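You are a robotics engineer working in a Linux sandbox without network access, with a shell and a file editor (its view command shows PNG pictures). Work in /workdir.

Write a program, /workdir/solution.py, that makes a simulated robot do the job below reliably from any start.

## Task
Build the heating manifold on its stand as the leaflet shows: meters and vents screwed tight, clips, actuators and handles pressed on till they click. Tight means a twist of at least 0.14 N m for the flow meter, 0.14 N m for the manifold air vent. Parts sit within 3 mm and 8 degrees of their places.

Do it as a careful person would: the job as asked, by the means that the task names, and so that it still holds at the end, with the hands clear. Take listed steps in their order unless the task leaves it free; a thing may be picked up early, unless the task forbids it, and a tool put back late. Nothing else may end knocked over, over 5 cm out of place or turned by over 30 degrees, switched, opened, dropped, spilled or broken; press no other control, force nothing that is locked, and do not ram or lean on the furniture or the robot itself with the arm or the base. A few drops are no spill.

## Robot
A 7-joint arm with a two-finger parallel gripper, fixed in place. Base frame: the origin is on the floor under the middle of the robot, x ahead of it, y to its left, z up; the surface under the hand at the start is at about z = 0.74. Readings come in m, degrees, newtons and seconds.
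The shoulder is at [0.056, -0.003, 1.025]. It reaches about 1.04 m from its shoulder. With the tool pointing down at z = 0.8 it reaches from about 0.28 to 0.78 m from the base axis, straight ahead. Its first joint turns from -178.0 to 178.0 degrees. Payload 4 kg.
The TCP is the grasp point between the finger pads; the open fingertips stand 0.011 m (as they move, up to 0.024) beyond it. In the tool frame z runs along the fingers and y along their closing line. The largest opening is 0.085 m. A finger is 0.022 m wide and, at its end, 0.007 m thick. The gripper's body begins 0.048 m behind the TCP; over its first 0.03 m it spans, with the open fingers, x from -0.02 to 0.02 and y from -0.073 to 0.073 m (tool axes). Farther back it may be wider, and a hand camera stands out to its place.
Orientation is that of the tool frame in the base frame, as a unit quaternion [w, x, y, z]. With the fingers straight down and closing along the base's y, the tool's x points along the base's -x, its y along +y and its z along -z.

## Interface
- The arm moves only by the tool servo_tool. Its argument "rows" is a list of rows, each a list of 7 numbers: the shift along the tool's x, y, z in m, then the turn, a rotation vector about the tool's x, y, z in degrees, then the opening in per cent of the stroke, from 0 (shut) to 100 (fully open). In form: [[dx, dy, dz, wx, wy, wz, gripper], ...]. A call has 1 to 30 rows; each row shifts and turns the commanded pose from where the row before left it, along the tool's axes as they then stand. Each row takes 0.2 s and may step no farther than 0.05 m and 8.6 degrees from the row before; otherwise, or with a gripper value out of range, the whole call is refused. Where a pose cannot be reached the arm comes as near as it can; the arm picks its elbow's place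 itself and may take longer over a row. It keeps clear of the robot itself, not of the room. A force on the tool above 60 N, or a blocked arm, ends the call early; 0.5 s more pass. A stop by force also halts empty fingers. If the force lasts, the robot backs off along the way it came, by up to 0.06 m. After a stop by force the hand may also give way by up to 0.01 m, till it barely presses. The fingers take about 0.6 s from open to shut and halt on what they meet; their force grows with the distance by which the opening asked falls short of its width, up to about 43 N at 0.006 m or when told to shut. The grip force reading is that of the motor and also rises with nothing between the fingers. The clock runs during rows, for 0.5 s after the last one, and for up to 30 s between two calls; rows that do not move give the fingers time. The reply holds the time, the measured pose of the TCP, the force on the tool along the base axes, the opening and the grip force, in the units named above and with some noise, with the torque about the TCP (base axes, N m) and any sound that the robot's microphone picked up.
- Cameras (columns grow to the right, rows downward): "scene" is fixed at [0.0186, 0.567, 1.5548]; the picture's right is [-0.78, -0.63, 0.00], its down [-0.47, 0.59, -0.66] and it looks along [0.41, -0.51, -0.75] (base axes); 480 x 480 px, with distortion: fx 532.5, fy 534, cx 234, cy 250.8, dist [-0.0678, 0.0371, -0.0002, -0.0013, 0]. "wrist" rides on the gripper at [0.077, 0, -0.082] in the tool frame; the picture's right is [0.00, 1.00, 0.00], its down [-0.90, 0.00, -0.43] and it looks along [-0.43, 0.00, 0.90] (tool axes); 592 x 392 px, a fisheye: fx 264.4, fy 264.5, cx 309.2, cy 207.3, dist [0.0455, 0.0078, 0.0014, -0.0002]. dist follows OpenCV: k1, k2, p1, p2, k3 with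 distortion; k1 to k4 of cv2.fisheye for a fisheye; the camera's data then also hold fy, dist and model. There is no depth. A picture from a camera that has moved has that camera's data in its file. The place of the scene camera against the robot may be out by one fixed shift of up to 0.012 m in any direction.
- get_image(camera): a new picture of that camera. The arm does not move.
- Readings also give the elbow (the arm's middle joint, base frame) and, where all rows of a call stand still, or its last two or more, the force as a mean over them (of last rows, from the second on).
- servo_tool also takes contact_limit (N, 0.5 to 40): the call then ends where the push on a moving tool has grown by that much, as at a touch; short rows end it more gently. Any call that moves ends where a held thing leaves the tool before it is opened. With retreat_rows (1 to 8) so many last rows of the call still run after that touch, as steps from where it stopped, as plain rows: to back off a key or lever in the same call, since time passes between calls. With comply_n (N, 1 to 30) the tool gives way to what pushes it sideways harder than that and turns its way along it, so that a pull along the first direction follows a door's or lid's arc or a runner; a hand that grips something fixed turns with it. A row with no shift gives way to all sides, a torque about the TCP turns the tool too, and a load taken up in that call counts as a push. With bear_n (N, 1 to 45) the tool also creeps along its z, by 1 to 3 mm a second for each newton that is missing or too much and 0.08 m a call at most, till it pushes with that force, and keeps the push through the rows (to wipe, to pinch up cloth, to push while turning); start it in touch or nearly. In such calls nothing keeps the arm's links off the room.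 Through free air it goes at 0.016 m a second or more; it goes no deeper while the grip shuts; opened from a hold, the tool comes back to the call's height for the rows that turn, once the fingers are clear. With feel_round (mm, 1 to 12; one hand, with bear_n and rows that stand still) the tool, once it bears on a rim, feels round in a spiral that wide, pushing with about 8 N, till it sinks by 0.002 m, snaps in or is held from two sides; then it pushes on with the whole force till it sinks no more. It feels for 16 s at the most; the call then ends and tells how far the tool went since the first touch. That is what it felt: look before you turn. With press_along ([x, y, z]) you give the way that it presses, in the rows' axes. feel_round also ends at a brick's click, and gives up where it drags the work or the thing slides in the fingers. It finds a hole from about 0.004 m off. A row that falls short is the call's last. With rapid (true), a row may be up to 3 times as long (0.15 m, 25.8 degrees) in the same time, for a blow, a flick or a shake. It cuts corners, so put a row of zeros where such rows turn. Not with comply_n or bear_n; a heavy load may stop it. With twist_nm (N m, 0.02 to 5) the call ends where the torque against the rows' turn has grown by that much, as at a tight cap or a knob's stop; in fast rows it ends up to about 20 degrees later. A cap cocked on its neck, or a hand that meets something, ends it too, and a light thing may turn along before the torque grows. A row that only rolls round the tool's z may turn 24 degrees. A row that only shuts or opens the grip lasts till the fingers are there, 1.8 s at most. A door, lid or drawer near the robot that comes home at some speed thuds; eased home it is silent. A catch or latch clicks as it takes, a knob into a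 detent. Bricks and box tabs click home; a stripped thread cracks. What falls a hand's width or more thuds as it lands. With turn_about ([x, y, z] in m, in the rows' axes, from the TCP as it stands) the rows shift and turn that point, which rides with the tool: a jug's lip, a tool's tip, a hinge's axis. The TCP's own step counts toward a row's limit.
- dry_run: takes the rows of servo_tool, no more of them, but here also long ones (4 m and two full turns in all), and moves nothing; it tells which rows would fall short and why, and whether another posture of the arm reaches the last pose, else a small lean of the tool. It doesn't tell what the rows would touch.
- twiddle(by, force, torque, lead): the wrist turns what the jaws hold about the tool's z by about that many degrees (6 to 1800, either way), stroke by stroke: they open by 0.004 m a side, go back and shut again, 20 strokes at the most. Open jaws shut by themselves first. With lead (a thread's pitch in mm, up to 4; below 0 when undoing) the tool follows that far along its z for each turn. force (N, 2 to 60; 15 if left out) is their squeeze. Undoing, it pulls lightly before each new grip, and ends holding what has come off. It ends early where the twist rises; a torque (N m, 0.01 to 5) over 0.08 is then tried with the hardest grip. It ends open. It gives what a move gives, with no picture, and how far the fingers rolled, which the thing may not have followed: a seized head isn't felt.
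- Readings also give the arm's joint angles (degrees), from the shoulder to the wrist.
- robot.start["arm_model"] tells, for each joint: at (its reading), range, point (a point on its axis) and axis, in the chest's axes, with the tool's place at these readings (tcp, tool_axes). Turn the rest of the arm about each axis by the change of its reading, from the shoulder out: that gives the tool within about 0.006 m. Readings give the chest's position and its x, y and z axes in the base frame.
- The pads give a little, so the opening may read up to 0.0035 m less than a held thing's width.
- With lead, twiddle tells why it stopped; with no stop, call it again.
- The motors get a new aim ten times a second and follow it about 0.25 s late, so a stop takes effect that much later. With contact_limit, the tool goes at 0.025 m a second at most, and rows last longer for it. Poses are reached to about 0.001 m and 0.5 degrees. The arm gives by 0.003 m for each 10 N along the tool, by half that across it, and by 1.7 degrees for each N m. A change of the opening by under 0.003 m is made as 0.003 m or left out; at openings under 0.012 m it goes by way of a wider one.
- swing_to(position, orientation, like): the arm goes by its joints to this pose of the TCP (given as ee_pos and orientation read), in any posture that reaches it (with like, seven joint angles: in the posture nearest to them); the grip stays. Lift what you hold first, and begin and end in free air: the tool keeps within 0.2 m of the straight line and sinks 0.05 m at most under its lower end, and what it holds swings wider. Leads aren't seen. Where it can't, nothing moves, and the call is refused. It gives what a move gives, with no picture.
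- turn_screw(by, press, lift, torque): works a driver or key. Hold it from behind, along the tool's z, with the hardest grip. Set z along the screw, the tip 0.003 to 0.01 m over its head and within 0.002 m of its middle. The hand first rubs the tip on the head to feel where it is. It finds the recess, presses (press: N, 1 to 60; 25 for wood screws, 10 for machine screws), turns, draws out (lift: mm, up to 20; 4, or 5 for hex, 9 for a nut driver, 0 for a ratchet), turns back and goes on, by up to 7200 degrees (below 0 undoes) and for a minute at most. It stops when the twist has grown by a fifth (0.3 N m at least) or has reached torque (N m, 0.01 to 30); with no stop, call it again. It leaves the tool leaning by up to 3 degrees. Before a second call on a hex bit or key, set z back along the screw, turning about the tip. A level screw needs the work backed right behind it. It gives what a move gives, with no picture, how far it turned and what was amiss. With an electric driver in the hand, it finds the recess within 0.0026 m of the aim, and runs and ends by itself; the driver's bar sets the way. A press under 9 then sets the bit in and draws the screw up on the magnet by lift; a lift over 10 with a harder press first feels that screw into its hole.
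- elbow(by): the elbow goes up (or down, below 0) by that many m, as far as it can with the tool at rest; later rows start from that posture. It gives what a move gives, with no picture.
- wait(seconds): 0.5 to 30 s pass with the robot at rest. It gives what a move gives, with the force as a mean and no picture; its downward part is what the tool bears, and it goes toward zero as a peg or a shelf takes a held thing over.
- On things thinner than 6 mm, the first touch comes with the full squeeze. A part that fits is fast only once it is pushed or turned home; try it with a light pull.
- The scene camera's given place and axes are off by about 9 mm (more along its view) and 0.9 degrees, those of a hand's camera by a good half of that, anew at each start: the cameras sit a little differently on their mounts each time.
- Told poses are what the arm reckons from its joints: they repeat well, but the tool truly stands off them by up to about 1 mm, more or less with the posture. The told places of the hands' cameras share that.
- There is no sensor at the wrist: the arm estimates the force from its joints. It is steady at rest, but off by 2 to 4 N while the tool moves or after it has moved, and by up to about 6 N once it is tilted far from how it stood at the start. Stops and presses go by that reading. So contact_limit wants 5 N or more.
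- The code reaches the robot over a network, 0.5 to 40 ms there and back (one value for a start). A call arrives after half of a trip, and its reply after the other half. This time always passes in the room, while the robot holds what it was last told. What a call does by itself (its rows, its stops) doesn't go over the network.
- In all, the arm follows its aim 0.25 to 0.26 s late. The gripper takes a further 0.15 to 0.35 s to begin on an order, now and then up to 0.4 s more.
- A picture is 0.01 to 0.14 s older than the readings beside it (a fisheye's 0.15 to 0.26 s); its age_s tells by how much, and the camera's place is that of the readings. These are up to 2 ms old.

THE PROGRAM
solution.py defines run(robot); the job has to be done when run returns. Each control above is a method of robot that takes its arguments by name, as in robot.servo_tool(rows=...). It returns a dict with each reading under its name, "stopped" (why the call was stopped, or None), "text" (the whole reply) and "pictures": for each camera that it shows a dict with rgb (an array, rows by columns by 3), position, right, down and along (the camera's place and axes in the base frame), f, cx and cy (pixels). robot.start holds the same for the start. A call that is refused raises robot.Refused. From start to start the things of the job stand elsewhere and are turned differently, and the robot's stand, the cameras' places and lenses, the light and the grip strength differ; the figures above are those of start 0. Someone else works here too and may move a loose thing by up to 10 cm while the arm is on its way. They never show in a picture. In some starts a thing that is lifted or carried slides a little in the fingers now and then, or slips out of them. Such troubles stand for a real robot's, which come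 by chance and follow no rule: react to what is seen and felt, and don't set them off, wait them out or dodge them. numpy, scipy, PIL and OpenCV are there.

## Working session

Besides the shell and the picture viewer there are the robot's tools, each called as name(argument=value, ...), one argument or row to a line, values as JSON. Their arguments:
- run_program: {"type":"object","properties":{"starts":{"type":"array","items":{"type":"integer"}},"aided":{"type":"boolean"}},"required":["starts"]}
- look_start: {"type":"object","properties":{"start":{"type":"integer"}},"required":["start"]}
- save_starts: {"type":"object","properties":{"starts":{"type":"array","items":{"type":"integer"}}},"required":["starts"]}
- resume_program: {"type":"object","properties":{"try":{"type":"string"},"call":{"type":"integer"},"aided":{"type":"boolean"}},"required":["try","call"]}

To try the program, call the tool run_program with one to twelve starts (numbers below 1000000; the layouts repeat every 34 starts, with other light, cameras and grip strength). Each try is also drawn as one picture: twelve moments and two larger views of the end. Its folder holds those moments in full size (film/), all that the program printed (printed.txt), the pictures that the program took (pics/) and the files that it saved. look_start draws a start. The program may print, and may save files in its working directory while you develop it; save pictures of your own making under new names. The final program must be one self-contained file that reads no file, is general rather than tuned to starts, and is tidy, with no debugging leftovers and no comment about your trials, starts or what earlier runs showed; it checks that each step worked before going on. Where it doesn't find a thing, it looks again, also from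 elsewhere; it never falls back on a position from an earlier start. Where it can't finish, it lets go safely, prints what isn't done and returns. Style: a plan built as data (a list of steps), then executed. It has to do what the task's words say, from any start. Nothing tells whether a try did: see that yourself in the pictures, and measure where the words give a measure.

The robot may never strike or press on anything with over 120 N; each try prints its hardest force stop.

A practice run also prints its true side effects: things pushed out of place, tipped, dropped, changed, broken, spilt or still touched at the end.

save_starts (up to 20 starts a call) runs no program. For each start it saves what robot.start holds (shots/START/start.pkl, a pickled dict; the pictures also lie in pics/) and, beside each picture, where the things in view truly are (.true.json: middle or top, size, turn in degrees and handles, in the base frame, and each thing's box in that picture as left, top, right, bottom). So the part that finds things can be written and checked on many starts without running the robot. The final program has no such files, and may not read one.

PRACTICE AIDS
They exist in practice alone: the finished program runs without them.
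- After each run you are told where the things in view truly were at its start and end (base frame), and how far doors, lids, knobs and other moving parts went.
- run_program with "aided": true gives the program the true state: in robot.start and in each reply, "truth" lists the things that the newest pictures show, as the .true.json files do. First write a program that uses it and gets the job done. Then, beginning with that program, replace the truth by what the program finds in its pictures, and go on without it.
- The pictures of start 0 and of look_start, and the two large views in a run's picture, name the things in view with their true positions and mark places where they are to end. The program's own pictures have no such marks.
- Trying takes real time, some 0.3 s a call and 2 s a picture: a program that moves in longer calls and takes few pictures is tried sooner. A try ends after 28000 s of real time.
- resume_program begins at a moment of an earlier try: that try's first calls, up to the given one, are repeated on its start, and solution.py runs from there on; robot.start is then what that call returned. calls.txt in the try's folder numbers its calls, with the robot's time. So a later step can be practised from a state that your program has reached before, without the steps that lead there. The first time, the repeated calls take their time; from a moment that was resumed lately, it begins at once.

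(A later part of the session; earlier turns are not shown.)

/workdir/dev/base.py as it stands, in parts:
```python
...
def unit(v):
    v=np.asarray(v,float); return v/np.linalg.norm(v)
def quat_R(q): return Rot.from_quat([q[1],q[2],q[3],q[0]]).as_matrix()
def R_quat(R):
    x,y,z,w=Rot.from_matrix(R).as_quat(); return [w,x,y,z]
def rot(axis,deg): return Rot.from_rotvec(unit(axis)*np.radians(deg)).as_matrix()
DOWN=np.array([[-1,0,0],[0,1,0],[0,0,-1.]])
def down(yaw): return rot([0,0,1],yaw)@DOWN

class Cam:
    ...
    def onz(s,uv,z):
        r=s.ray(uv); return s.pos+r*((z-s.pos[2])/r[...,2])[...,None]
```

```bash
cd /workdir; cat > dev/motion.py <<'E'

CAM_P=np.array([0.077,0,-0.082]); CAM_R=np.array([[0,1,0],[-0.9027,0,-0.4301],[-0.4301,0,0.9027]]).T
class Arm:
    def __init__(s,robot):
        s.robot=robot; s.take(robot.start); s.grip=min(100,s.width/0.085*100); s.n=0
    def take(s,r):
        s.last=r
        if 'ee_pos' in r:
            s.p=np.array(r['ee_pos'],float); s.R=quat_R(r['orientation']); s.width=r['gripper_width']; s.F=np.array(r['contact_force'])
        return r
    def rows(s,poses,grip=None,step=0.045,turn=8.0):
        p,R=s.p,s.R; out=[]; g=s.grip if grip is None else grip
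        for P,Q in poses:
            P=np.asarray(P,float)
            w=Rot.from_matrix(R.T@Q).as_rotvec(); n=max(1,int(np.ceil(np.linalg.norm(P-p)/step)),int(np.ceil(np.degrees(np.linalg.norm(w))/turn)))
            dR=Rot.from_rotvec(w/n).as_matrix(); d=(P-p)/n
            for i in range(n):
                out.append([*(R.T@d),*np.degrees(w/n),g]); R=R@dR
            p=P;R=Q
        return [[float(x) for x in r] for r in out]
    def go(s,P,Q=None,grip=None,step=0.045,turn=8.0,**kw):
        Q=s.R if Q is None else Q
        if grip is not None: s.grip=grip
        while True:
            rows=s.rows([(P,Q)],step=step,turn=turn)
            r=s.take(s.robot.servo_tool(rows=rows[:30],**kw))
            if len(rows)<=30 or r['stopped']: return r
    def look(s,cam='wrist',name=None):
        r=s.robot.get_image(camera=cam); p=r['pictures'][cam]
        if name: pickle.dump((p,s.p,s.R,r.get('truth')),open(name+'.pkl','wb'))
        return Cam(p)
    def show(s,tag=''):
        r=s.last
        print(tag,'t',r.get('time_s'),np.round(s.p,4),'z',np.round(s.R[:,2],3),'y',np.round(s.R[:,1],3),'F',r.get('contact_force'),'M',r.get('moment'),'w',r.get('gripper_width'),r.get('gripper_force'),'J',r.get('joint angles'),r.get('stopped'),[l for l in r['text'].split('\n') if l.split(':')[0] not in ('time_s','ee_pos','orientation','contact_force','moment','gripper_width','gripper_force','joint angles','elbow','chest position','chest axes')])
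E
cat > dev/e1.py <<'E'
def run(robot):
    a=Arm(robot)
    print([k for k in dir(robot) if not k.startswith('_')])
    n=unit([-0.84,0,0.53]); up=unit([0.53,0,0.84]); c=np.array([0.82,-0.06,0.87])
    R=rot([0,1,0],-45)@DOWN
    k=0
    for u,y,d in [(0,0,0.24),(0.07,0.14,0.16),(0.07,0.04,0.16),(0.07,-0.04,0.16),(0.07,-0.14,0.16),(0,-0.14,0.16),(0,-0.04,0.16),(0,0.04,0.16),(0,0.14,0.16),(-0.05,0.1,0.16),(-0.05,-0.1,0.16)]:
        cp=c+up*u+np.array([0,y,0])+n*d
        r=a.go(cp-R@CAM_P,R); a.show()
        if k==0: print(r['text'],r.keys(),r['pictures'].keys())
        a.look(name=f'leaf{k}'); k+=1
E
cat dev/base.py dev/motion.py dev/e1.py > solution.py
```

```text
(no output)
```

run_program(
  starts=[0],
  aided=true,
)

```text
start 0: the program ran to its end; ended at 15 s after 22 calls; force stops 0; side effects: none; picture: runs/004_start0/film.png
truly, at the start (base frame, m): flow bar middle [0.426, -0.024, 0.782], turned 178.0 degrees; return bar middle [0.405, -0.152, 0.781], turned -25.0 degrees; red lock ring middle [0.3, 0.334, 0.747], turned 1.0 degrees; red lock ring middle [0.74, 0.237, 0.747], turned 74.0 degrees; red lock ring middle [0.57, 0.089, 0.747], turned -113.0 degrees; saddle clip middle [0.646, 0.037, 0.748], turned -9.0 degrees; saddle clip middle [0.42, 0.423, 0.748], turned 11.0 degrees; saddle clip middle [0.384, -0.561, 0.748], turned -99.0 degrees; saddle clip middle [0.618, -0.229, 0.748], turned -56.0 degrees; flow meter middle [0.633, 0.295, 0.751], turned -34.0 degrees; valve actuator middle [0.582, -0.463, 0.76], turned -92.0 degrees; flow meter middle [0.435, 0.19, 0.751], turned 133.0 degrees; valve actuator middle [0.649, -0.052, 0.76], turned 122.0 degrees; flow meter middle [0.551, 0.362, 0.751], turned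 102.0 degrees; valve actuator middle [0.317, -0.404, 0.76], turned 136.0 degrees; manifold air vent middle [0.518, 0.16, 0.754], turned 153.0 degrees
truly, at the end (base frame, m): flow bar middle [0.426, -0.024, 0.782], turned 178.0 degrees; return bar middle [0.405, -0.152, 0.781], turned -25.0 degrees; red lock ring middle [0.3, 0.334, 0.747], turned 1.0 degrees; red lock ring middle [0.74, 0.237, 0.747], turned 74.0 degrees; red lock ring middle [0.57, 0.089, 0.747], turned -113.0 degrees; saddle clip middle [0.646, 0.037, 0.748], turned -9.0 degrees; saddle clip middle [0.42, 0.423, 0.748], turned 11.0 degrees; saddle clip middle [0.384, -0.561, 0.748], turned -99.0 degrees; saddle clip middle [0.618, -0.229, 0.748], turned -56.0 degrees; flow meter middle [0.633, 0.295, 0.751], turned -34.0 degrees; valve actuator middle [0.582, -0.463, 0.76], turned -92.0 degrees; flow meter middle [0.435, 0.19, 0.751], turned 133.0 degrees; valve actuator middle [0.649, -0.052, 0.76], turned 122.0 degrees; flow meter middle [0.551, 0.362, 0.751], turned 102.0 degrees; valve actuator middle [0.317, -0.404, 0.76], turned 136.0 degrees; manifold air vent middle [0.518, 0.16, 0.754], turned 153.0 degrees
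8341 0.0785 1.0112] z [ 0.704 -0.004 -0.71 ] y [ 0.003  1.    -0.003] F [0.7, -2.3, -2.1] M [0.06, -0.15, 0.31] w 0.0853 0.0 J [-16.6, 50.6, -53.7, 70.6, 75.0, 43.9, 126.8] None ["joints allow a turn about the tool's z of: [360.0, -50.0]"]
 t 5.3 [ 0.8352 -0.0194  1.0102] z [ 0.711  0.008 -0.704] y [-0.005  1.     0.007] F [-0.3, -2.1, -1.7] M [0.12, -0.25, 0.32] w 0.0853 0.0 J [-28.4, 51.1, -56.5, 72.4, 71.1, 38.7, 137.2] None ["joints allow a turn about the tool's z of: [360.0, -40.0]"]
 t 6.3 [ 0.8353 -0.0994  1.0107] z [ 0.711  0.004 -0.704] y [-0.002  1.     0.004] F [0.1, 0.3, 0.1] M [-0.16, -0.01, 0.07] w 0.0853 0.0 J [-37.0, 54.2, -61.6, 70.0, 68.5, 39.2, 148.1] None ["joints allow a turn about the tool's z of: [360.0, -30.0]"]
 t 7.6 [ 0.8335 -0.2002  1.0114] z [ 0.706 -0.001 -0.708] y [-0.001  1.    -0.003] F [1.7, -1.3, -2.7] M [0.05, -0.21, 0.32] w 0.0853 0.1 J [-44.9, 59.0, -66.7, 62.8, 62.7, 42.3, 165.0] None ["joints allow a turn about the tool's z of: [360.0, -10.0]"]
 t 9.3 [ 0.7976 -0.2005  0.9531] z [ 0.706 -0.003 -0.708] y [-0.     1.    -0.004] F [1.5, -0.7, -2.1] M [-0.01, -0.03, 0.2] w 0.0853 0.0 J [-49.5, 58.3, -62.1, 76.5, 69.7, 31.9, 154.7] None ["joints allow a turn about the tool's z of: [360.0, -20.0]"]
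 t 10.6 [ 0.7973 -0.0998  0.9524] z [ 0.704  0.    -0.71 ] y [0. 1. 0.] F [0.8, -0.2, -0.6] M [-0.03, -0.02, 0.08] w 0.0853 0.2 J [-38.7, 51.5, -53.4, 83.2, 75.9, 28.2, 134.9] None ["joints allow a turn about the tool's z of: [360.0, -40.0]"]
 t 11.7 [ 0.7963 -0.0205  0.9521] z [ 0.709  0.001 -0.705] y [0.004 1.    0.006] F [0.4, -2.5, -0.6] M [0.18, -0.05, 0.38] w 0.0853 0.0 J [-29.4, 48.9, -49.6, 86.0, 83.2, 29.4, 119.3] None ["joints allow a turn about the tool's z of: [360.0, -50.0]"]
 t 12.8 [0.7978 0.08   0.9506] z [ 0.709 -0.004 -0.705] y [ 0.002  1.    -0.004] F [1.8, -1.4, -2.4] M [0.03, -0.05, 0.21] w 0.0853 0.0 J [-16.5, 48.8, -47.0, 84.3, 86.6, 35.6, 108.5] None ["joints allow a turn about the tool's z of: [360.0, -60.0]"]
 t 13.7 [0.77   0.0404 0.9099] z [ 0.706  0.008 -0.708] y [-0.008  1.     0.003] F [1.6, -1.9, -0.8] M [0.12, 0.01, 0.33] w 0.0853 0.0 J [-21.1, 48.0, -43.2, 93.6, 98.2, 28.3, 96.8] None ["joints allow a turn about the tool's z of: [340.0, -80.0]"]
 t 15.3 [ 0.7696 -0.1609  0.9106] z [ 0.707 -0.005 -0.707] y [ 0.005  1.    -0.002] F [-0.1, 0.2, -2.8] M [-0.14, -0.38, 0.1] w 0.0853 0.1 J [-45.1, 52.8, -49.5, 88.5, 81.2, 19.9, 133.1] None ["joints allow a turn about the tool's z of: [360.0, -40.0]"]
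```

```bash
cd /workdir; ls runs/004_start0 runs/004_start0/pics | head -70 | tr '\n' ' '; head -c 1800 runs/004_start0/printed.txt; head -3 runs/004_start0/calls.txt; python3 -c "
from dev.base import *
import glob
cams=[Cam(pickle.load(open(f'runs/004_start0/leaf{k}.pkl','rb'))[0]) for k in range(11)]
n=unit([-0.84,0,0.53]); up=unit([0.53,0,0.84]); c=np.array([0.82,-0.06,0.87])
ims=[cv2.rotate(c.rgb[...,::-1],cv2.ROTATE_180) for c in cams]
cv2.imwrite('tmp/m.png',cv2.resize(ims[0],None,fx=3,fy=3,interpolation=cv2.INTER_CUBIC))
"
```

```text
runs/004_start0: calls.txt film film.png leaf0.pkl leaf1.pkl leaf10.pkl leaf2.pkl leaf3.pkl leaf4.pkl leaf5.pkl leaf6.pkl leaf7.pkl leaf8.pkl leaf9.pkl pics printed.txt solution.py  runs/004_start0/pics: 000_scene.json 000_scene.png 000_wrist.json 000_wrist.png 002_wrist.json 002_wrist.png 004_wrist.json 004_wrist.png 007_wrist.json 007_wrist.png 009_wrist.json 009_wrist.png 011_wrist.json 011_wrist.png 013_wrist.json 013_wrist.png 016_wrist.json 016_wrist.png 018_wrist.json 018_wrist.png 020_wrist.json 020_wrist.png 022_wrist.json 022_wrist.png 024_wrist.json 024_wrist.png ['Refused', 'start']
 t 2.0 [ 0.7295 -0.0588  0.9952] z [ 0.706 -0.004 -0.708] y [ 0.002  1.    -0.004] F [-2.0, -1.5, -1.3] M [0.07, -0.49, 0.24] w 0.0853 0.1 J [-41.4, 40.4, -56.1, 95.8, 77.2, 28.1, 124.6] None ["joints allow a turn about the tool's z of: [360.0, -50.0]"]
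time_s: 2.0
ee_pos: [0.7295, -0.0588, 0.9952]
orientation: [0.382, 0.0, 0.924, -0.002]
contact_force: [-2.0, -1.5, -1.3]
moment: [0.07, -0.49, 0.24]
gripper_width: 0.0853
gripper_force: 0.1
joint angles: [-41.4, 40.4, -56.1, 95.8, 77.2, 28.1, 124.6]
elbow: [0.2561, -0.1839, 1.3479]
joints allow a turn about the tool's z of: [360.0, -50.0]
chest position: [0.0, 0.0001, 1.0248]
chest axes: [[1.0, 0.0, 0.0001], [0.0, 1.0, 0.0], [-0.0001, 0.0, 1.0]] dict_keys(['stopped', 'text', 'time_s', 'ee_pos', 'orientation', 'contact_force', 'moment', 'gripper_width', 'gripper_force', 'joint angles', 'elbow', "joints allow a turn about the tool's z of", 'chest position', 'chest axes', 'truth', 'pictures']) dict_keys([])
 t 3.3 [0.8341 0.0785 1.0112] z [ 0.704 -0.004 -0.71 ] y [ 0.003  1.    -0.003] F [0.7, -2.3, -2.1] M [0.06, -0.15, 0.31] w 0.0853 0.0 J [-16.6, 50.6, -53.7, 70.6, 75.0, 43.9, 126.8] None ["joints allow a turn about the tool's z of: [360.0, -50.0]"]
 t 5.3 [ 0.8352 -0.0194  1.0102] z [ 0.711  0.008 -0.704] y [-0.005  1.     0.007] F [-0.3, -2.1, -1.7] M [0.12, -0.25, 0.32] w 0.0853 0.0 J [-28.4, 51.1, -56.5, 72.4, 71.1, 38.7, 137.2] None ["joints allow a turn about the tool's z of: [360.0, -40.0]"]
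 t 6.3 [ 0.8353 -0.0994  1.0107] z [ 0.711  0.004 -0.704] y [-0.002  1.     0.004] F [0.1, 0.3, 0.1] M [-0.16, -0.01, 0.07] w 0.0853 0.0 J [-37.0, 54.2, -61.6, 70.0, 68.5, 39.2, 148.1] None ["joints allow a turn about the tool's z of: [360.0, -30.0]"]
 t 7.6 [ 0.8335 -0.2002  1.0114] z [ 0.706 -0.001 -0.701 2.0 s servo_tool
2 2.0 s get_image
3 3.3 s servo_tool
```

View /workdir/tmp/m.png

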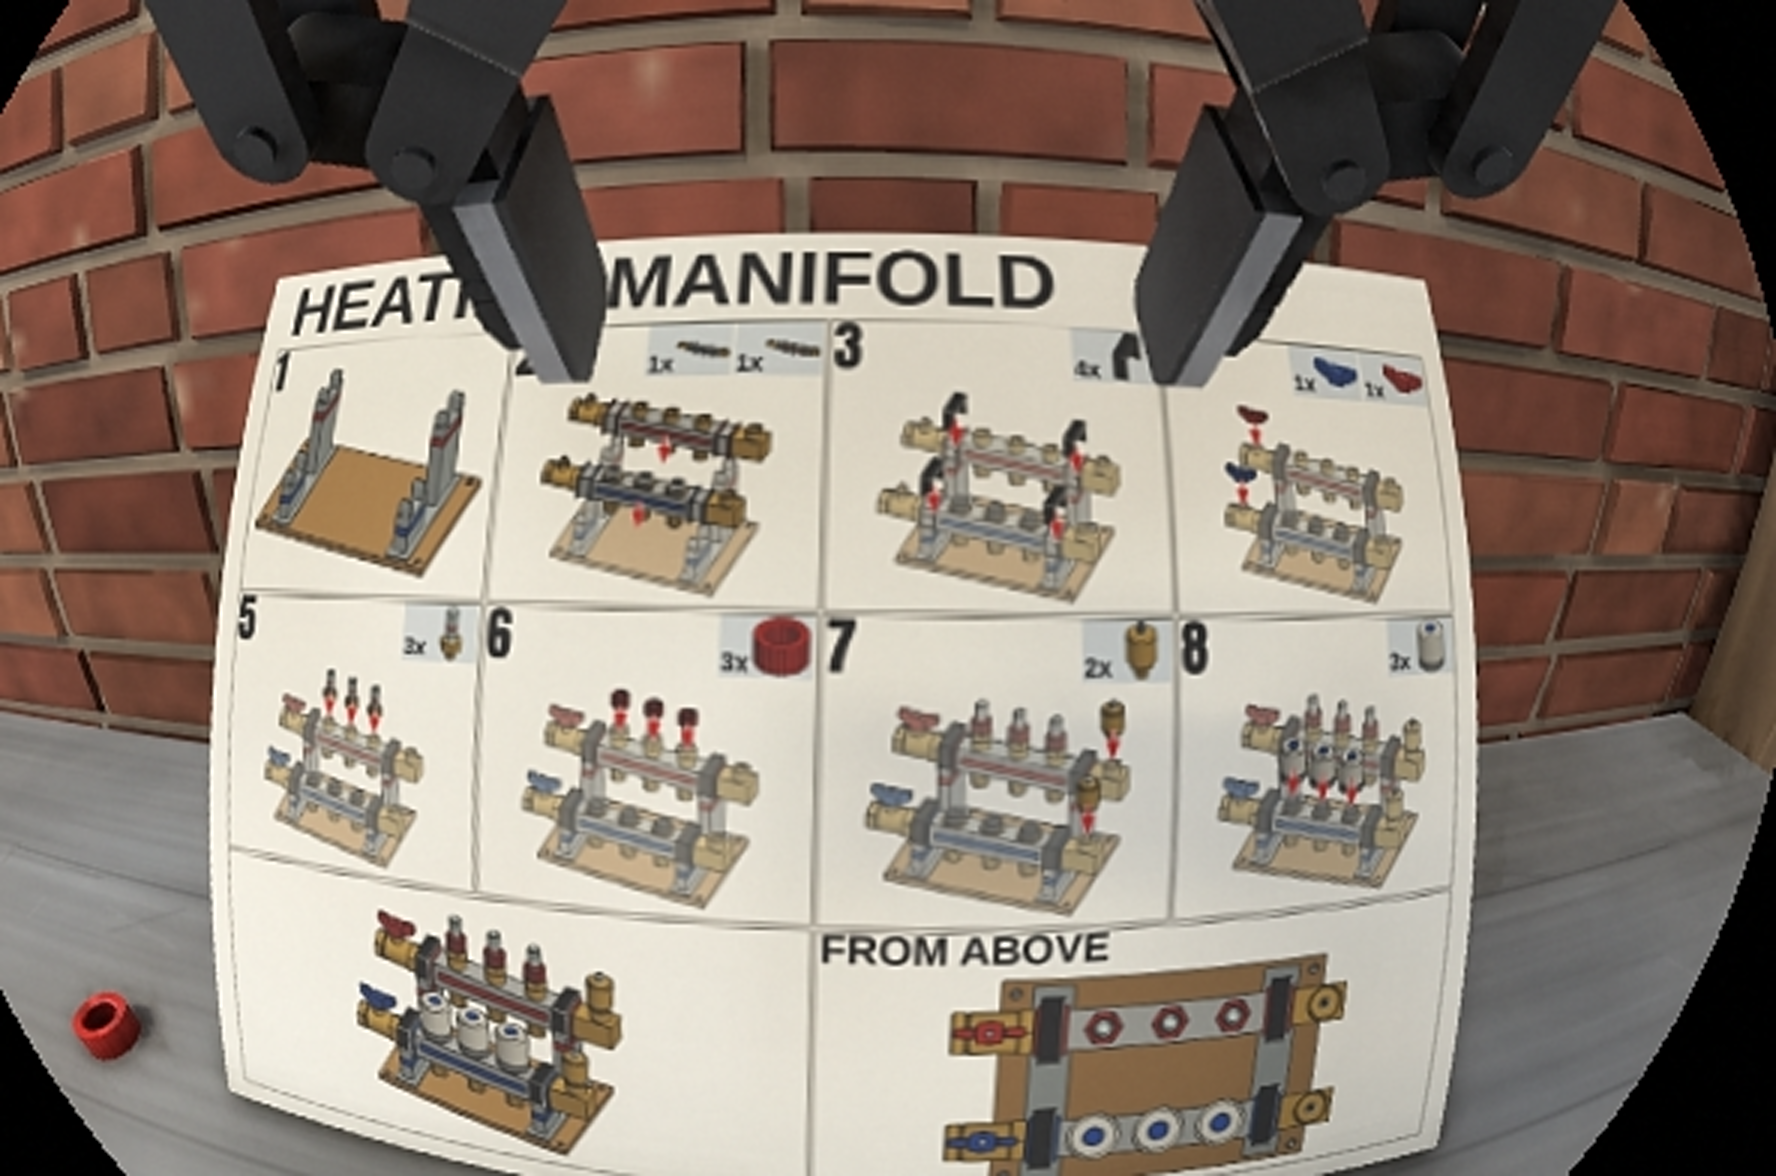

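```bash
cd /workdir; python3 -c "
from dev.base import *
cams=[Cam(pickle.load(open(f'runs/004_start0/leaf{k}.pkl','rb'))[0]) for k in range(11)]
ims=[cv2.resize(cv2.rotate(c.rgb[...,::-1],cv2.ROTATE_180)[110:392,110:470],None,fx=2.5,fy=2.5,interpolation=cv2.INTER_CUBIC) for c in cams]
cv2.imwrite('tmp/m.png',np.vstack([np.hstack([ims[2],ims[4]]),np.hstack([ims[9],ims[10]])]))
"
```

```text
(no output)
```

View /workdir/tmp/m.png

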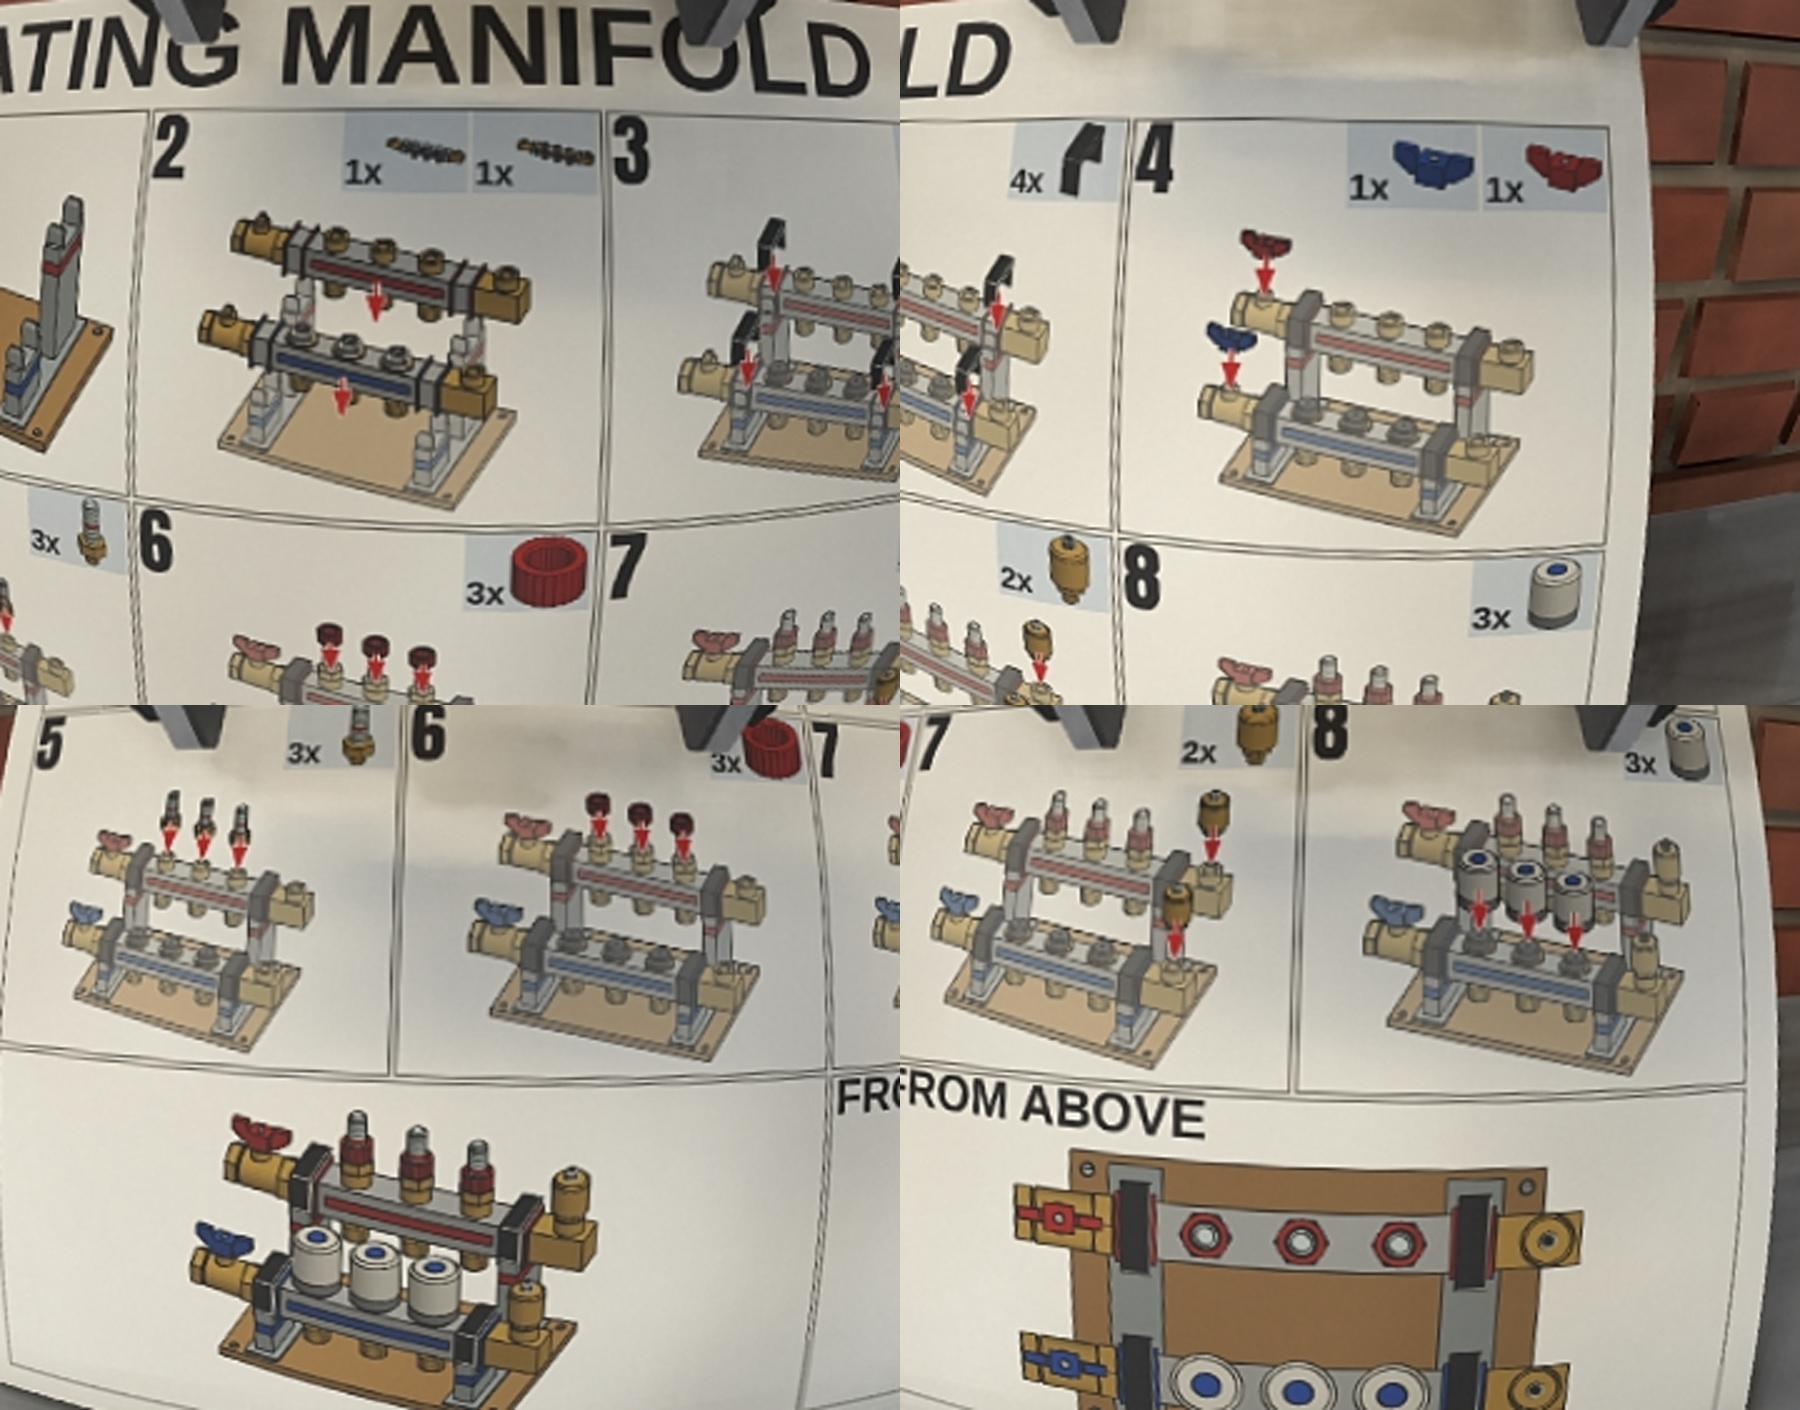

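```bash
cd /workdir
python3 - <<'E'
import json
seen={}
for c in ('scene','wrist'):
    for t in json.load(open(f'shots/3/pics/000_{c}.true.json'))['things']: seen[(t['name'],tuple(t['centre']))]=t
for t in seen.values(): print(t['name'],t['centre'],t['yaw'],t['tilt'])
from dev.base import *
d=pickle.load(open('shots/3/start.pkl','rb'))
c=Cam(d['pictures']['scene']); print(c.pos,c.R[:,2],d['joint angles'])
for uv,z in [((232,181),.745),((253,217),.745),((178,240),.75),((97,299),.76),((119,347),.76),((50,285),.755),((166,331),.755)]: print(c.onz(uv,z).round(3))
E
cat > dev/e2.py <<'E'
def run(robot):
    a=Arm(robot); D=[]
    def snap(tag,cam='wrist'):
        a.take(robot.wait(seconds=0.5))
        p=robot.get_image(camera=cam)['pictures'][cam]
        D.append(dict(tag=tag,pic=p,p=a.p,R=a.R,J=a.last['joint angles'],w=a.width))
    def view(tag,target,yaw,h,tilt=0,back=0.3):
        R=rot([0,0,1],yaw)@rot([0,1,0],tilt)@DOWN
        d=rot([0,0,1],yaw)@np.array([back,0,-1.])
        cp=np.array(target)-d*h
        r=a.go(cp-R@CAM_P,R)
        if r['stopped']: print(tag,r['stopped'])
        snap(tag)
    c=np.array([0.53,-0.04,1.0])
    for yaw in (0,-45,-90,-135,-180,-225):
        a.go(c,down(yaw)); snap('cal'); print(yaw,a.last['joint angles'],a.last['stopped'],a.last["joints allow a turn about the tool's z of"])
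    a.go(c,down(-110))
    for g in (100,60,30,0):
        a.go(c,down(0),grip=g); snap('grip')
    a.grip=100
    for dx,dy in ((-.08,-.08),(-.08,.08),(.05,.08),(.05,-.08)):
        a.go([0.55+dx,-0.05+dy,0.93],down(0)); snap('stand')
    for dx,dy in ((-.05,-.16),(-.05,.12),(.05,.12),(.05,-.16)):
        a.go([0.55+dx,-0.05+dy,0.93],down(-90)); snap('stand')
    for y in (0.27,0.14,0.0,-0.11,-0.24,-0.37):
        a.go([0.36,y,0.95],down(0))
        view('bar',[0.335,y,0.80],0,0.16,back=0.0)
    for y in (-0.37,-0.24,-0.11,0,0.14,0.27):
        view('bar',[0.335,y,0.79],0,0.15,back=0.7)
    a.go([0.4,0.2,1.1],down(0))
    sc=Cam(robot.start['pictures']['scene'])
    P=sc.pos+sc.R[:,2]*0.55+np.array([0,0,-0.06])
    az=np.degrees(np.arctan2(sc.R[1,2],sc.R[0,2]))
    for yaw,g in ((az,100),(az-90,100),(az,50),(az,0)):
        a.go(P,down(yaw),grip=g); snap('hand','scene'); print(a.last['stopped'])
    pickle.dump(D,open('D.pkl','wb'))
E
cat dev/base.py dev/motion.py dev/e2.py > solution.py
```

```text
flow bar [0.335, 0.142, 0.782] -90.0 0
return bar [0.335, -0.238, 0.782] -90.0 0
red lock ring [0.535, 0.243, 0.747] -87.0 0
red lock ring [0.395, 0.444, 0.747] -52.0 0
red lock ring [0.273, 0.042, 0.747] -9.0 0
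saddle clip [0.348, 0.358, 0.748] -46.0 90
saddle clip [0.553, 0.4, 0.748] -95.0 90
saddle clip [0.466, -0.422, 0.748] -103.0 90
saddle clip [0.258, -0.172, 0.748] -162.0 90
flow meter [0.66, 0.13, 0.751] -3.0 97
valve actuator [0.62, -0.363, 0.76] -2.0 90
flow meter [0.675, 0.062, 0.751] -81.0 97
valve actuator [0.688, 0.001, 0.76] -82.0 90
flow meter [0.489, 0.149, 0.751] 124.0 97
valve actuator [0.586, -0.248, 0.76] 1.0 90
manifold air vent [0.723, 0.214, 0.754] 65.0 90
[-0.1029  1.0289  1.6017] [ 0.33709109 -0.75230701 -0.56604218] [-17.6, 13.8, 28.6, 77.2, -6.5, 90.7, -134.4]
[ 0.571 -0.459  0.745]
[ 0.427 -0.285  0.745]
[ 0.56  -0.088  0.75 ]
[0.604 0.214 0.76 ]
[0.472 0.325 0.76 ]
[0.741 0.212 0.755]
[0.41  0.238 0.755]
```

run_program(
  starts=[3],
)

```text
start 3: the program crashed; ended at 4 s after 3 calls; force stops 0; side effects: none; picture: runs/005_start3/film.png
truly, at the start (base frame, m): flow bar middle [0.335, 0.142, 0.782], turned -90.0 degrees; return bar middle [0.335, -0.238, 0.782], turned -90.0 degrees; red lock ring middle [0.535, 0.243, 0.747], turned -87.0 degrees; red lock ring middle [0.395, 0.444, 0.747], turned -52.0 degrees; red lock ring middle [0.273, 0.042, 0.747], turned -9.0 degrees; saddle clip middle [0.348, 0.358, 0.748], turned -46.0 degrees; saddle clip middle [0.553, 0.4, 0.748], turned -95.0 degrees; saddle clip middle [0.466, -0.422, 0.748], turned -103.0 degrees; saddle clip middle [0.258, -0.172, 0.748], turned -162.0 degrees; flow meter middle [0.66, 0.13, 0.751], turned -3.0 degrees; valve actuator middle [0.62, -0.363, 0.76], turned -2.0 degrees; flow meter middle [0.675, 0.062, 0.751], turned -81.0 degrees; valve actuator middle [0.688, 0.001, 0.76], turned -82.0 degrees; flow meter middle [0.489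, 0.149, 0.751], turned 124.0 degrees; valve actuator middle [0.586, -0.248, 0.76], turned 1.0 degrees; manifold air vent middle [0.723, 0.214, 0.754], turned 65.0 degrees
truly, at the end (base frame, m): flow bar middle [0.335, 0.142, 0.782], turned -90.0 degrees; return bar middle [0.335, -0.238, 0.782], turned -90.0 degrees; red lock ring middle [0.535, 0.243, 0.747], turned -87.0 degrees; red lock ring middle [0.395, 0.444, 0.747], turned -52.0 degrees; red lock ring middle [0.273, 0.042, 0.747], turned -9.0 degrees; saddle clip middle [0.348, 0.358, 0.748], turned -46.0 degrees; saddle clip middle [0.553, 0.4, 0.748], turned -95.0 degrees; saddle clip middle [0.466, -0.422, 0.748], turned -103.0 degrees; saddle clip middle [0.258, -0.172, 0.748], turned -162.0 degrees; flow meter middle [0.66, 0.13, 0.751], turned -3.0 degrees; valve actuator middle [0.62, -0.363, 0.76], turned -2.0 degrees; flow meter middle [0.675, 0.062, 0.751], turned -81.0 degrees; valve actuator middle [0.688, 0.001, 0.76], turned -82.0 degrees; flow meter middle [0.489, 0.149, 0.751], turned 124.0 degrees; valve actuator middle [0.586, -0.248, 0.76], turned 1.0 degrees; manifold air vent middle [0.723, 0.214, 0.754], turned 65.0 degrees
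Traceback (most recent call last):
  File "solution.py", line 95, in run
    a.go(c,down(yaw)); snap('cal'); print(yaw,a.last['joint angles'],a.last['stopped'],a.last["joints allow a turn about the tool's z of"])
                                                                                       ~~~~~~^^^^^^^^^^^^^^^^^^^^^^^^^^^^^^^^^^^^^^^^^^^^^
KeyError: "joints allow a turn about the tool's z of"
```

```bash
cd /workdir; cat > tmp/kin.py <<'E'
import sys; sys.path.insert(0,'.')
from dev.base import *
np.set_printoptions(precision=4,suppress=True,linewidth=150)
for s in (0,1,3,12):
    d=pickle.load(open(f'shots/{s}/start.pkl','rb')); m=d['arm_model']
    P=np.array(m['point']);A=np.array(m['axis']);q=np.array(m['at']);t=np.array(m['tcp']);R=np.array(m['tool_axes']).T
    for i in range(7):
        Q=rot(A[i],-q[i]); o=P[i].copy()
        P[i+1:]=(P[i+1:]-o)@Q.T+o; A[i+1:]=A[i+1:]@Q.T; t=Q@(t-o)+o; R=Q@R
    print(s,q); 
    if s in(0,3): print(np.hstack([P,A]),t,R)
for s in range(34):
    d=pickle.load(open(f'shots/{s}/start.pkl','rb')); print(s,d['joint angles'],d['orientation'],d['pictures']['wrist']['f'],d['pictures']['wrist']['dist'],d['pictures']['wrist']['rgb'].shape) if s%3==0 else 0
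E
python3 tmp/kin.py
```

```text
0 [-50.7   32.67 -79.2   90.32  32.24  83.91 149.65]
[[ 0.06    0.     -0.1284  0.      0.      1.    ]
 [ 0.06   -0.0054  0.     -0.      1.      0.    ]
 [ 0.06   -0.0118  0.2104  0.      0.     -1.    ]
 [ 0.06   -0.0055  0.4208 -0.0001  1.      0.0001]
 [ 0.06    0.0009  0.6292  0.0001  0.     -1.    ]
 [ 0.06    0.0011  0.7352 -0.0001  1.      0.0001]
 [ 0.06    0.0012  0.9026  0.0001  0.0001 -1.    ]] [0.06   0.0012 1.0447] [[-1.      0.0001 -0.0001]
 [-0.0002 -1.     -0.0001]
 [-0.0001 -0.0001  1.    ]]
1 [-33.74  18.69 -66.42  91.33  17.4   81.31 145.73]
3 [ -17.55   13.79   28.64   77.2    -6.52   90.73 -134.42]
[[ 0.06    0.     -0.1284  0.      0.      1.    ]
 [ 0.06   -0.0053 -0.      0.0001  1.      0.    ]
 [ 0.06   -0.0117  0.2104 -0.     -0.     -1.    ]
 [ 0.06   -0.0054  0.4208  0.0001  1.     -0.    ]
 [ 0.06    0.001   0.6292 -0.0001  0.     -1.    ]
 [ 0.06    0.0012  0.7352  0.0001  1.     -0.    ]
 [ 0.06    0.0013  0.9027  0.0001 -0.     -1.    ]] [0.06   0.0013 1.0447] [[-1.     -0.0001 -0.0001]
 [ 0.0001 -1.      0.    ]
 [-0.0001  0.      1.    ]]
12 [87.45  7.92 -3.44 82.02  0.47 90.02 89.19]
0 [-50.7, 32.7, -79.2, 90.3, 32.2, 83.9, 149.7] [0.0, 0.0, 1.0, 0.0] 264.4 [ 0.0455  0.0078  0.0014 -0.0002] (392, 592, 3)
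3 [-17.6, 13.8, 28.6, 77.2, -6.5, 90.7, -134.4] [-0.001, -0.002, 1.0, 0.0] 264.4 [ 0.0455  0.0078  0.0014 -0.0002] (392, 592, 3)
6 [7.2, 11.0, -27.6, 89.5, 5.1, 80.8, 144.9] [0.0, 0.0, 1.0, 0.0] 264.4 [ 0.0455  0.0078  0.0014 -0.0002] (392, 592, 3)
9 [-18.2, 18.4, 23.6, 80.7, -7.3, 82.5, -138.2] [0.0, -0.001, 1.0, 0.0] 264.4 [ 0.0455  0.0078  0.0014 -0.0002] (392, 592, 3)
12 [87.5, 7.9, -3.4, 82.0, 0.5, 90.0, 89.2] [0.0, 0.0, 1.0, 0.001] 264.4 [ 0.0455  0.0078  0.0014 -0.0002] (392, 592, 3)
15 [66.4, 4.9, -0.4, 90.3, 0.1, 84.8, 113.2] [0.0, 0.0, 1.0, 0.0] 264.4 [ 0.0455  0.0078  0.0014 -0.0002] (392, 592, 3)
18 [-33.5, 26.2, 18.4, 65.8, -8.0, 89.2, -129.6] [0.0, -0.001, 1.0, -0.001] 264.4 [ 0.0455  0.0078  0.0014 -0.0002] (392, 592, 3)
21 [47.9, 32.3, 93.4, 85.8, -32.4, 95.3, -137.3] [0.0, 0.0, 1.0, -0.001] 264.4 [ 0.0455  0.0078  0.0014 -0.0002] (392, 592, 3)
24 [29.6, 13.7, -10.5, 77.1, 2.5, 89.4, 140.1] [0.0, 0.0, 1.0, 0.001] 264.4 [ 0.0455  0.0078  0.0014 -0.0002] (392, 592, 3)
27 [-32.3, 23.4, -66.9, 80.1, 21.4, 90.3, 147.4] [0.0, -0.001, 1.0, 0.0] 264.4 [ 0.0455  0.0078  0.0014 -0.0002] (392, 592, 3)
30 [-54.4, 17.1, 21.3, 79.6, -6.1, 84.2, -104.4] [0.0, -0.002, 1.0, -0.002] 264.4 [ 0.0455  0.0078  0.0014 -0.0002] (392, 592, 3)
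33 [-35.4, 22.7, -66.0, 79.2, 20.7, 91.1, 151.6] [0.0, 0.0, 1.0, 0.0] 264.4 [ 0.0455  0.0078  0.0014 -0.0002] (392, 592, 3)
```

```bash
cd /workdir; cat >> dev/motion.py <<'E'
    def swing(s,P,Q,q=None):
        if q is None:
            q=best_posture(P,Q,np.array(s.last['joint angles']))
        return s.take(s.robot.swing_to(position=[float(x) for x in P],orientation=[float(x) for x in R_quat(Q)],like=[float(x) for x in q]))

SH=np.array([0.06,0,1.0248]); LA,LB,LC=0.4208,0.3144,0.3095
LIM=np.array([[-175,175],[-126,126],[-175,175],[2,145],[-175,175],[-117,117],[-175,175.]])
def Rz(a): c,s=np.cos(a),np.sin(a); return np.array([[c,-s,0],[s,c,0],[0,0,1.]])
def Ry(a): c,s=np.cos(a),np.sin(a); return np.array([[c,0,s],[0,1,0],[-s,0,c]])
def wrap(a): return (a+180)%360-180
def postures(P,Q,swivels=range(-60,61,15)):
    W=np.asarray(P)-LC*Q[:,2]; v=W-SH; d=np.linalg.norm(v)
    if d>LA+LB-0.003: return []
    u=v/d; up=unit(np.array([0,0,1.])-u*u[2]); side=np.cross(u,up)
    al=np.arccos((LA*LA+d*d-LB*LB)/(2*LA*d)); q4=np.pi-np.arccos((LA*LA+LB*LB-d*d)/(2*LA*LB)); out=[]
    for sw in swivels:
        e=u*np.cos(al)+np.sin(al)*(up*np.cos(np.radians(sw))+side*np.sin(np.radians(sw)))
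        for sg in (1,-1):
            q1=np.arctan2(sg*e[1],sg*e[0]); q2=sg*np.arccos(e[2]); A=Rz(q1)@Ry(q2)
            f=A.T@(v-e*LA); q3=-np.arctan2(f[1],f[0]); B=A@Rz(-q3)@Ry(q4)
            M=B.T@Q@np.diag([-1,-1,1.])
            for s6 in (1,-1):
                q=np.degrees([q1,q2,q3,q4,-np.arctan2(s6*M[1,2],s6*M[0,2]),s6*np.arccos(np.clip(M[2,2],-1,1)),-np.arctan2(s6*M[2,1],-s6*M[2,0])])
                out.append((q,sw,min((q-LIM[:,0]).min(),(LIM[:,1]-q).min())))
    return out
def best_posture(P,Q,q0):
    c=[(abs(sw)*0.5+abs(q[2])*0.3+abs(q[4])*0.1+3*max(0,20-m)+0.05*np.abs(q-q0).sum(),q) for q,sw,m in postures(P,Q) if m>2]
    return min(c,key=lambda x:x[0])[1]
E
cat > dev/e2.py <<'E'
def run(robot):
    a=Arm(robot); D=[]
    def snap(tag,cam='wrist'):
        a.take(robot.wait(seconds=0.5))
        p=robot.get_image(camera=cam)['pictures'][cam]
        D.append(dict(tag=tag,pic=p,p=a.p,R=a.R,J=a.last['joint angles'],w=a.width))
        pickle.dump(D,open('D.pkl','wb'))
    def view(tag,target,yaw,h,tilt=0,back=0.3):
        R=rot([0,0,1],yaw)@rot([0,1,0],tilt)@DOWN
        d=rot([0,0,1],yaw)@np.array([back,0,-1.])
        cp=np.array(target)-d*h
        r=a.go(cp-R@CAM_P,R)
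        if r['stopped']: print(tag,r['stopped'])
        snap(tag)
    c=np.array([0.53,-0.04,1.0])
    a.swing(c,down(30)); a.show()
    for yaw in (30,80,130,180,230,280,330):
        a.go(c,down(yaw)); snap('cal'); print(yaw,a.last['joint angles'],a.last['stopped'])
    for g in (100,60,30,0):
        a.go(c,down(180),grip=g); snap('grip')
    a.grip=100
    for dx,dy in ((-.08,-.08),(-.08,.08),(.05,.08),(.05,-.08)):
        a.go([0.53+dx,-0.05+dy,0.93],down(180)); snap('stand')
    for dx,dy in ((-.05,-.16),(-.05,.12),(.05,.12),(.05,-.16)):
        a.go([0.55+dx,-0.05+dy,0.93],down(90)); snap('stand')
    a.go([0.4,0.2,0.97],down(180))
    for y in (0.27,0.14,0.0,-0.11,-0.24,-0.37):
        view('bar',[0.335,y,0.80],180,0.16,back=0.0)
    for y in (-0.37,-0.24,-0.11,0,0.14,0.27):
        view('bar',[0.335,y,0.79],180,0.15,back=0.9)
    a.go([0.4,0.2,1.1],down(180)); a.show()
    sc=Cam(robot.start['pictures']['scene'])
    P=sc.pos+sc.R[:,2]*0.6+np.array([0,0,-0.1])
    az=np.degrees(np.arctan2(sc.R[1,2],sc.R[0,2]))
    a.swing(P,down(az))
    for yaw,g in ((az,100),(az-90,100),(az+90,100),(az,50),(az,0)):
        a.go(P,down(yaw),grip=g); snap('hand','scene'); a.show()
E
cat dev/base.py dev/motion.py dev/e2.py > solution.py; python3 -c "
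exec(open('solution.py').read())
print(best_posture([0.3816, -0.2559, 1.126],DOWN,np.zeros(7)))
for yaw in (30,180,330): print(best_posture([0.53,-0.04,1.0],down(yaw),np.zeros(7)))
"
```

```text
[-3.85095803e+01  1.32699777e+01 -9.84539705e-15  7.65230606e+01
  2.25992493e-15  9.02069617e+01 -1.41490420e+02]
[-4.86451444e+00  2.43087461e+01  2.41070504e-15  8.40052345e+01
 -1.04532188e-15  7.16860195e+01 -1.45135486e+02]
[-4.86451444e+00  2.43087461e+01  2.41070504e-15  8.40052345e+01
 -1.04532188e-15  7.16860195e+01  4.86451444e+00]
[-4.86451444e+00  2.43087461e+01  2.41070504e-15  8.40052345e+01
 -1.04532188e-15  7.16860195e+01  1.54864514e+02]
```

run_program(
  starts=[3],
)

```text
start 3: the program crashed; ended at 91 s after 96 calls; force stops 0; side effects: none; picture: runs/006_start3/film.png
truly, at the start (base frame, m): flow bar middle [0.335, 0.142, 0.782], turned -90.0 degrees; return bar middle [0.335, -0.238, 0.782], turned -90.0 degrees; red lock ring middle [0.535, 0.243, 0.747], turned -87.0 degrees; red lock ring middle [0.395, 0.444, 0.747], turned -52.0 degrees; red lock ring middle [0.273, 0.042, 0.747], turned -9.0 degrees; saddle clip middle [0.348, 0.358, 0.748], turned -46.0 degrees; saddle clip middle [0.553, 0.4, 0.748], turned -95.0 degrees; saddle clip middle [0.466, -0.422, 0.748], turned -103.0 degrees; saddle clip middle [0.258, -0.172, 0.748], turned -162.0 degrees; flow meter middle [0.66, 0.13, 0.751], turned -3.0 degrees; valve actuator middle [0.62, -0.363, 0.76], turned -2.0 degrees; flow meter middle [0.675, 0.062, 0.751], turned -81.0 degrees; valve actuator middle [0.688, 0.001, 0.76], turned -82.0 degrees; flow meter middle [0.489, 0.149, 0.751], turned 124.0 degrees; valve actuator middle [0.586, -0.248, 0.76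], turned 1.0 degrees; manifold air vent middle [0.723, 0.214, 0.754], turned 65.0 degrees
truly, at the end (base frame, m): flow bar middle [0.335, 0.142, 0.782], turned -90.0 degrees; return bar middle [0.335, -0.238, 0.782], turned -90.0 degrees; red lock ring middle [0.535, 0.243, 0.747], turned -87.0 degrees; red lock ring middle [0.395, 0.444, 0.747], turned -52.0 degrees; red lock ring middle [0.273, 0.042, 0.747], turned -9.0 degrees; saddle clip middle [0.348, 0.358, 0.748], turned -46.0 degrees; saddle clip middle [0.553, 0.4, 0.748], turned -95.0 degrees; saddle clip middle [0.466, -0.422, 0.748], turned -103.0 degrees; saddle clip middle [0.258, -0.172, 0.748], turned -162.0 degrees; flow meter middle [0.66, 0.13, 0.751], turned -3.0 degrees; valve actuator middle [0.62, -0.363, 0.76], turned -2.0 degrees; flow meter middle [0.675, 0.062, 0.751], turned -81.0 degrees; valve actuator middle [0.688, 0.001, 0.76], turned -82.0 degrees; flow meter middle [0.489, 0.149, 0.751], turned 124.0 degrees; valve actuator middle [0.586, -0.248, 0.76], turned 1.0 degrees; manifold air vent middle [0.723, 0.214, 0.754], turned 65.0 degrees
 t 2.8 [ 0.5301 -0.0401  0.9999] z [-0.002  0.001 -1.   ] y [-0.5    0.866  0.002] F [-2.0, -0.8, 2.8] M [0.18, -0.22, -0.04] w 0.0851 0.1 J [-5.0, 24.4, 0.0, 83.8, 0.0, 71.9, -144.9] None []
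30 [-5.0, 24.4, 0.0, 83.8, 0.0, 71.9, -144.9] None
80 [-11.0, 24.6, -9.5, 84.1, 4.5, 71.3, -99.0] None
130 [-19.0, 26.0, -21.3, 83.3, 9.4, 72.4, -53.2] None
180 [-26.0, 28.2, -33.2, 83.1, 15.6, 73.4, -8.5] None
230 [-32.8, 31.3, -45.7, 82.9, 22.6, 75.2, 35.4] None
280 [-38.0, 36.1, -58.4, 82.5, 31.0, 78.8, 78.5] None
330 [-42.6, 41.8, -71.4, 82.6, 39.6, 83.3, 121.5] None
 t 91.1 [0.3994 0.1998 1.099 ] z [ 0.  0. -1.] y [ 0. -1.  0.] F [0.9, -1.7, 0.6] M [0.19, 0.22, 0.06] w 0.0851 0.1 J [12.2, 12.5, -23.3, 83.6, 4.9, 84.9, -35.4] None ["joints allow a turn about the tool's z of: [140.0, -260.0]"]
Traceback (most recent call last):
  File "solution.py", line 142, in run
    a.swing(P,down(az))
    ~~~~~~~^^^^^^^^^^^^
  File "solution.py", line 82, in swing
    q=best_posture(P,Q,np.array(s.last['joint angles']))
  File "solution.py", line 107, in best_posture
    return min(c,key=lambda x:x[0])[1]
           ~~~^^^^^^^^^^^^^^^^^^^^^
ValueError: min() iterable argument is empty
```

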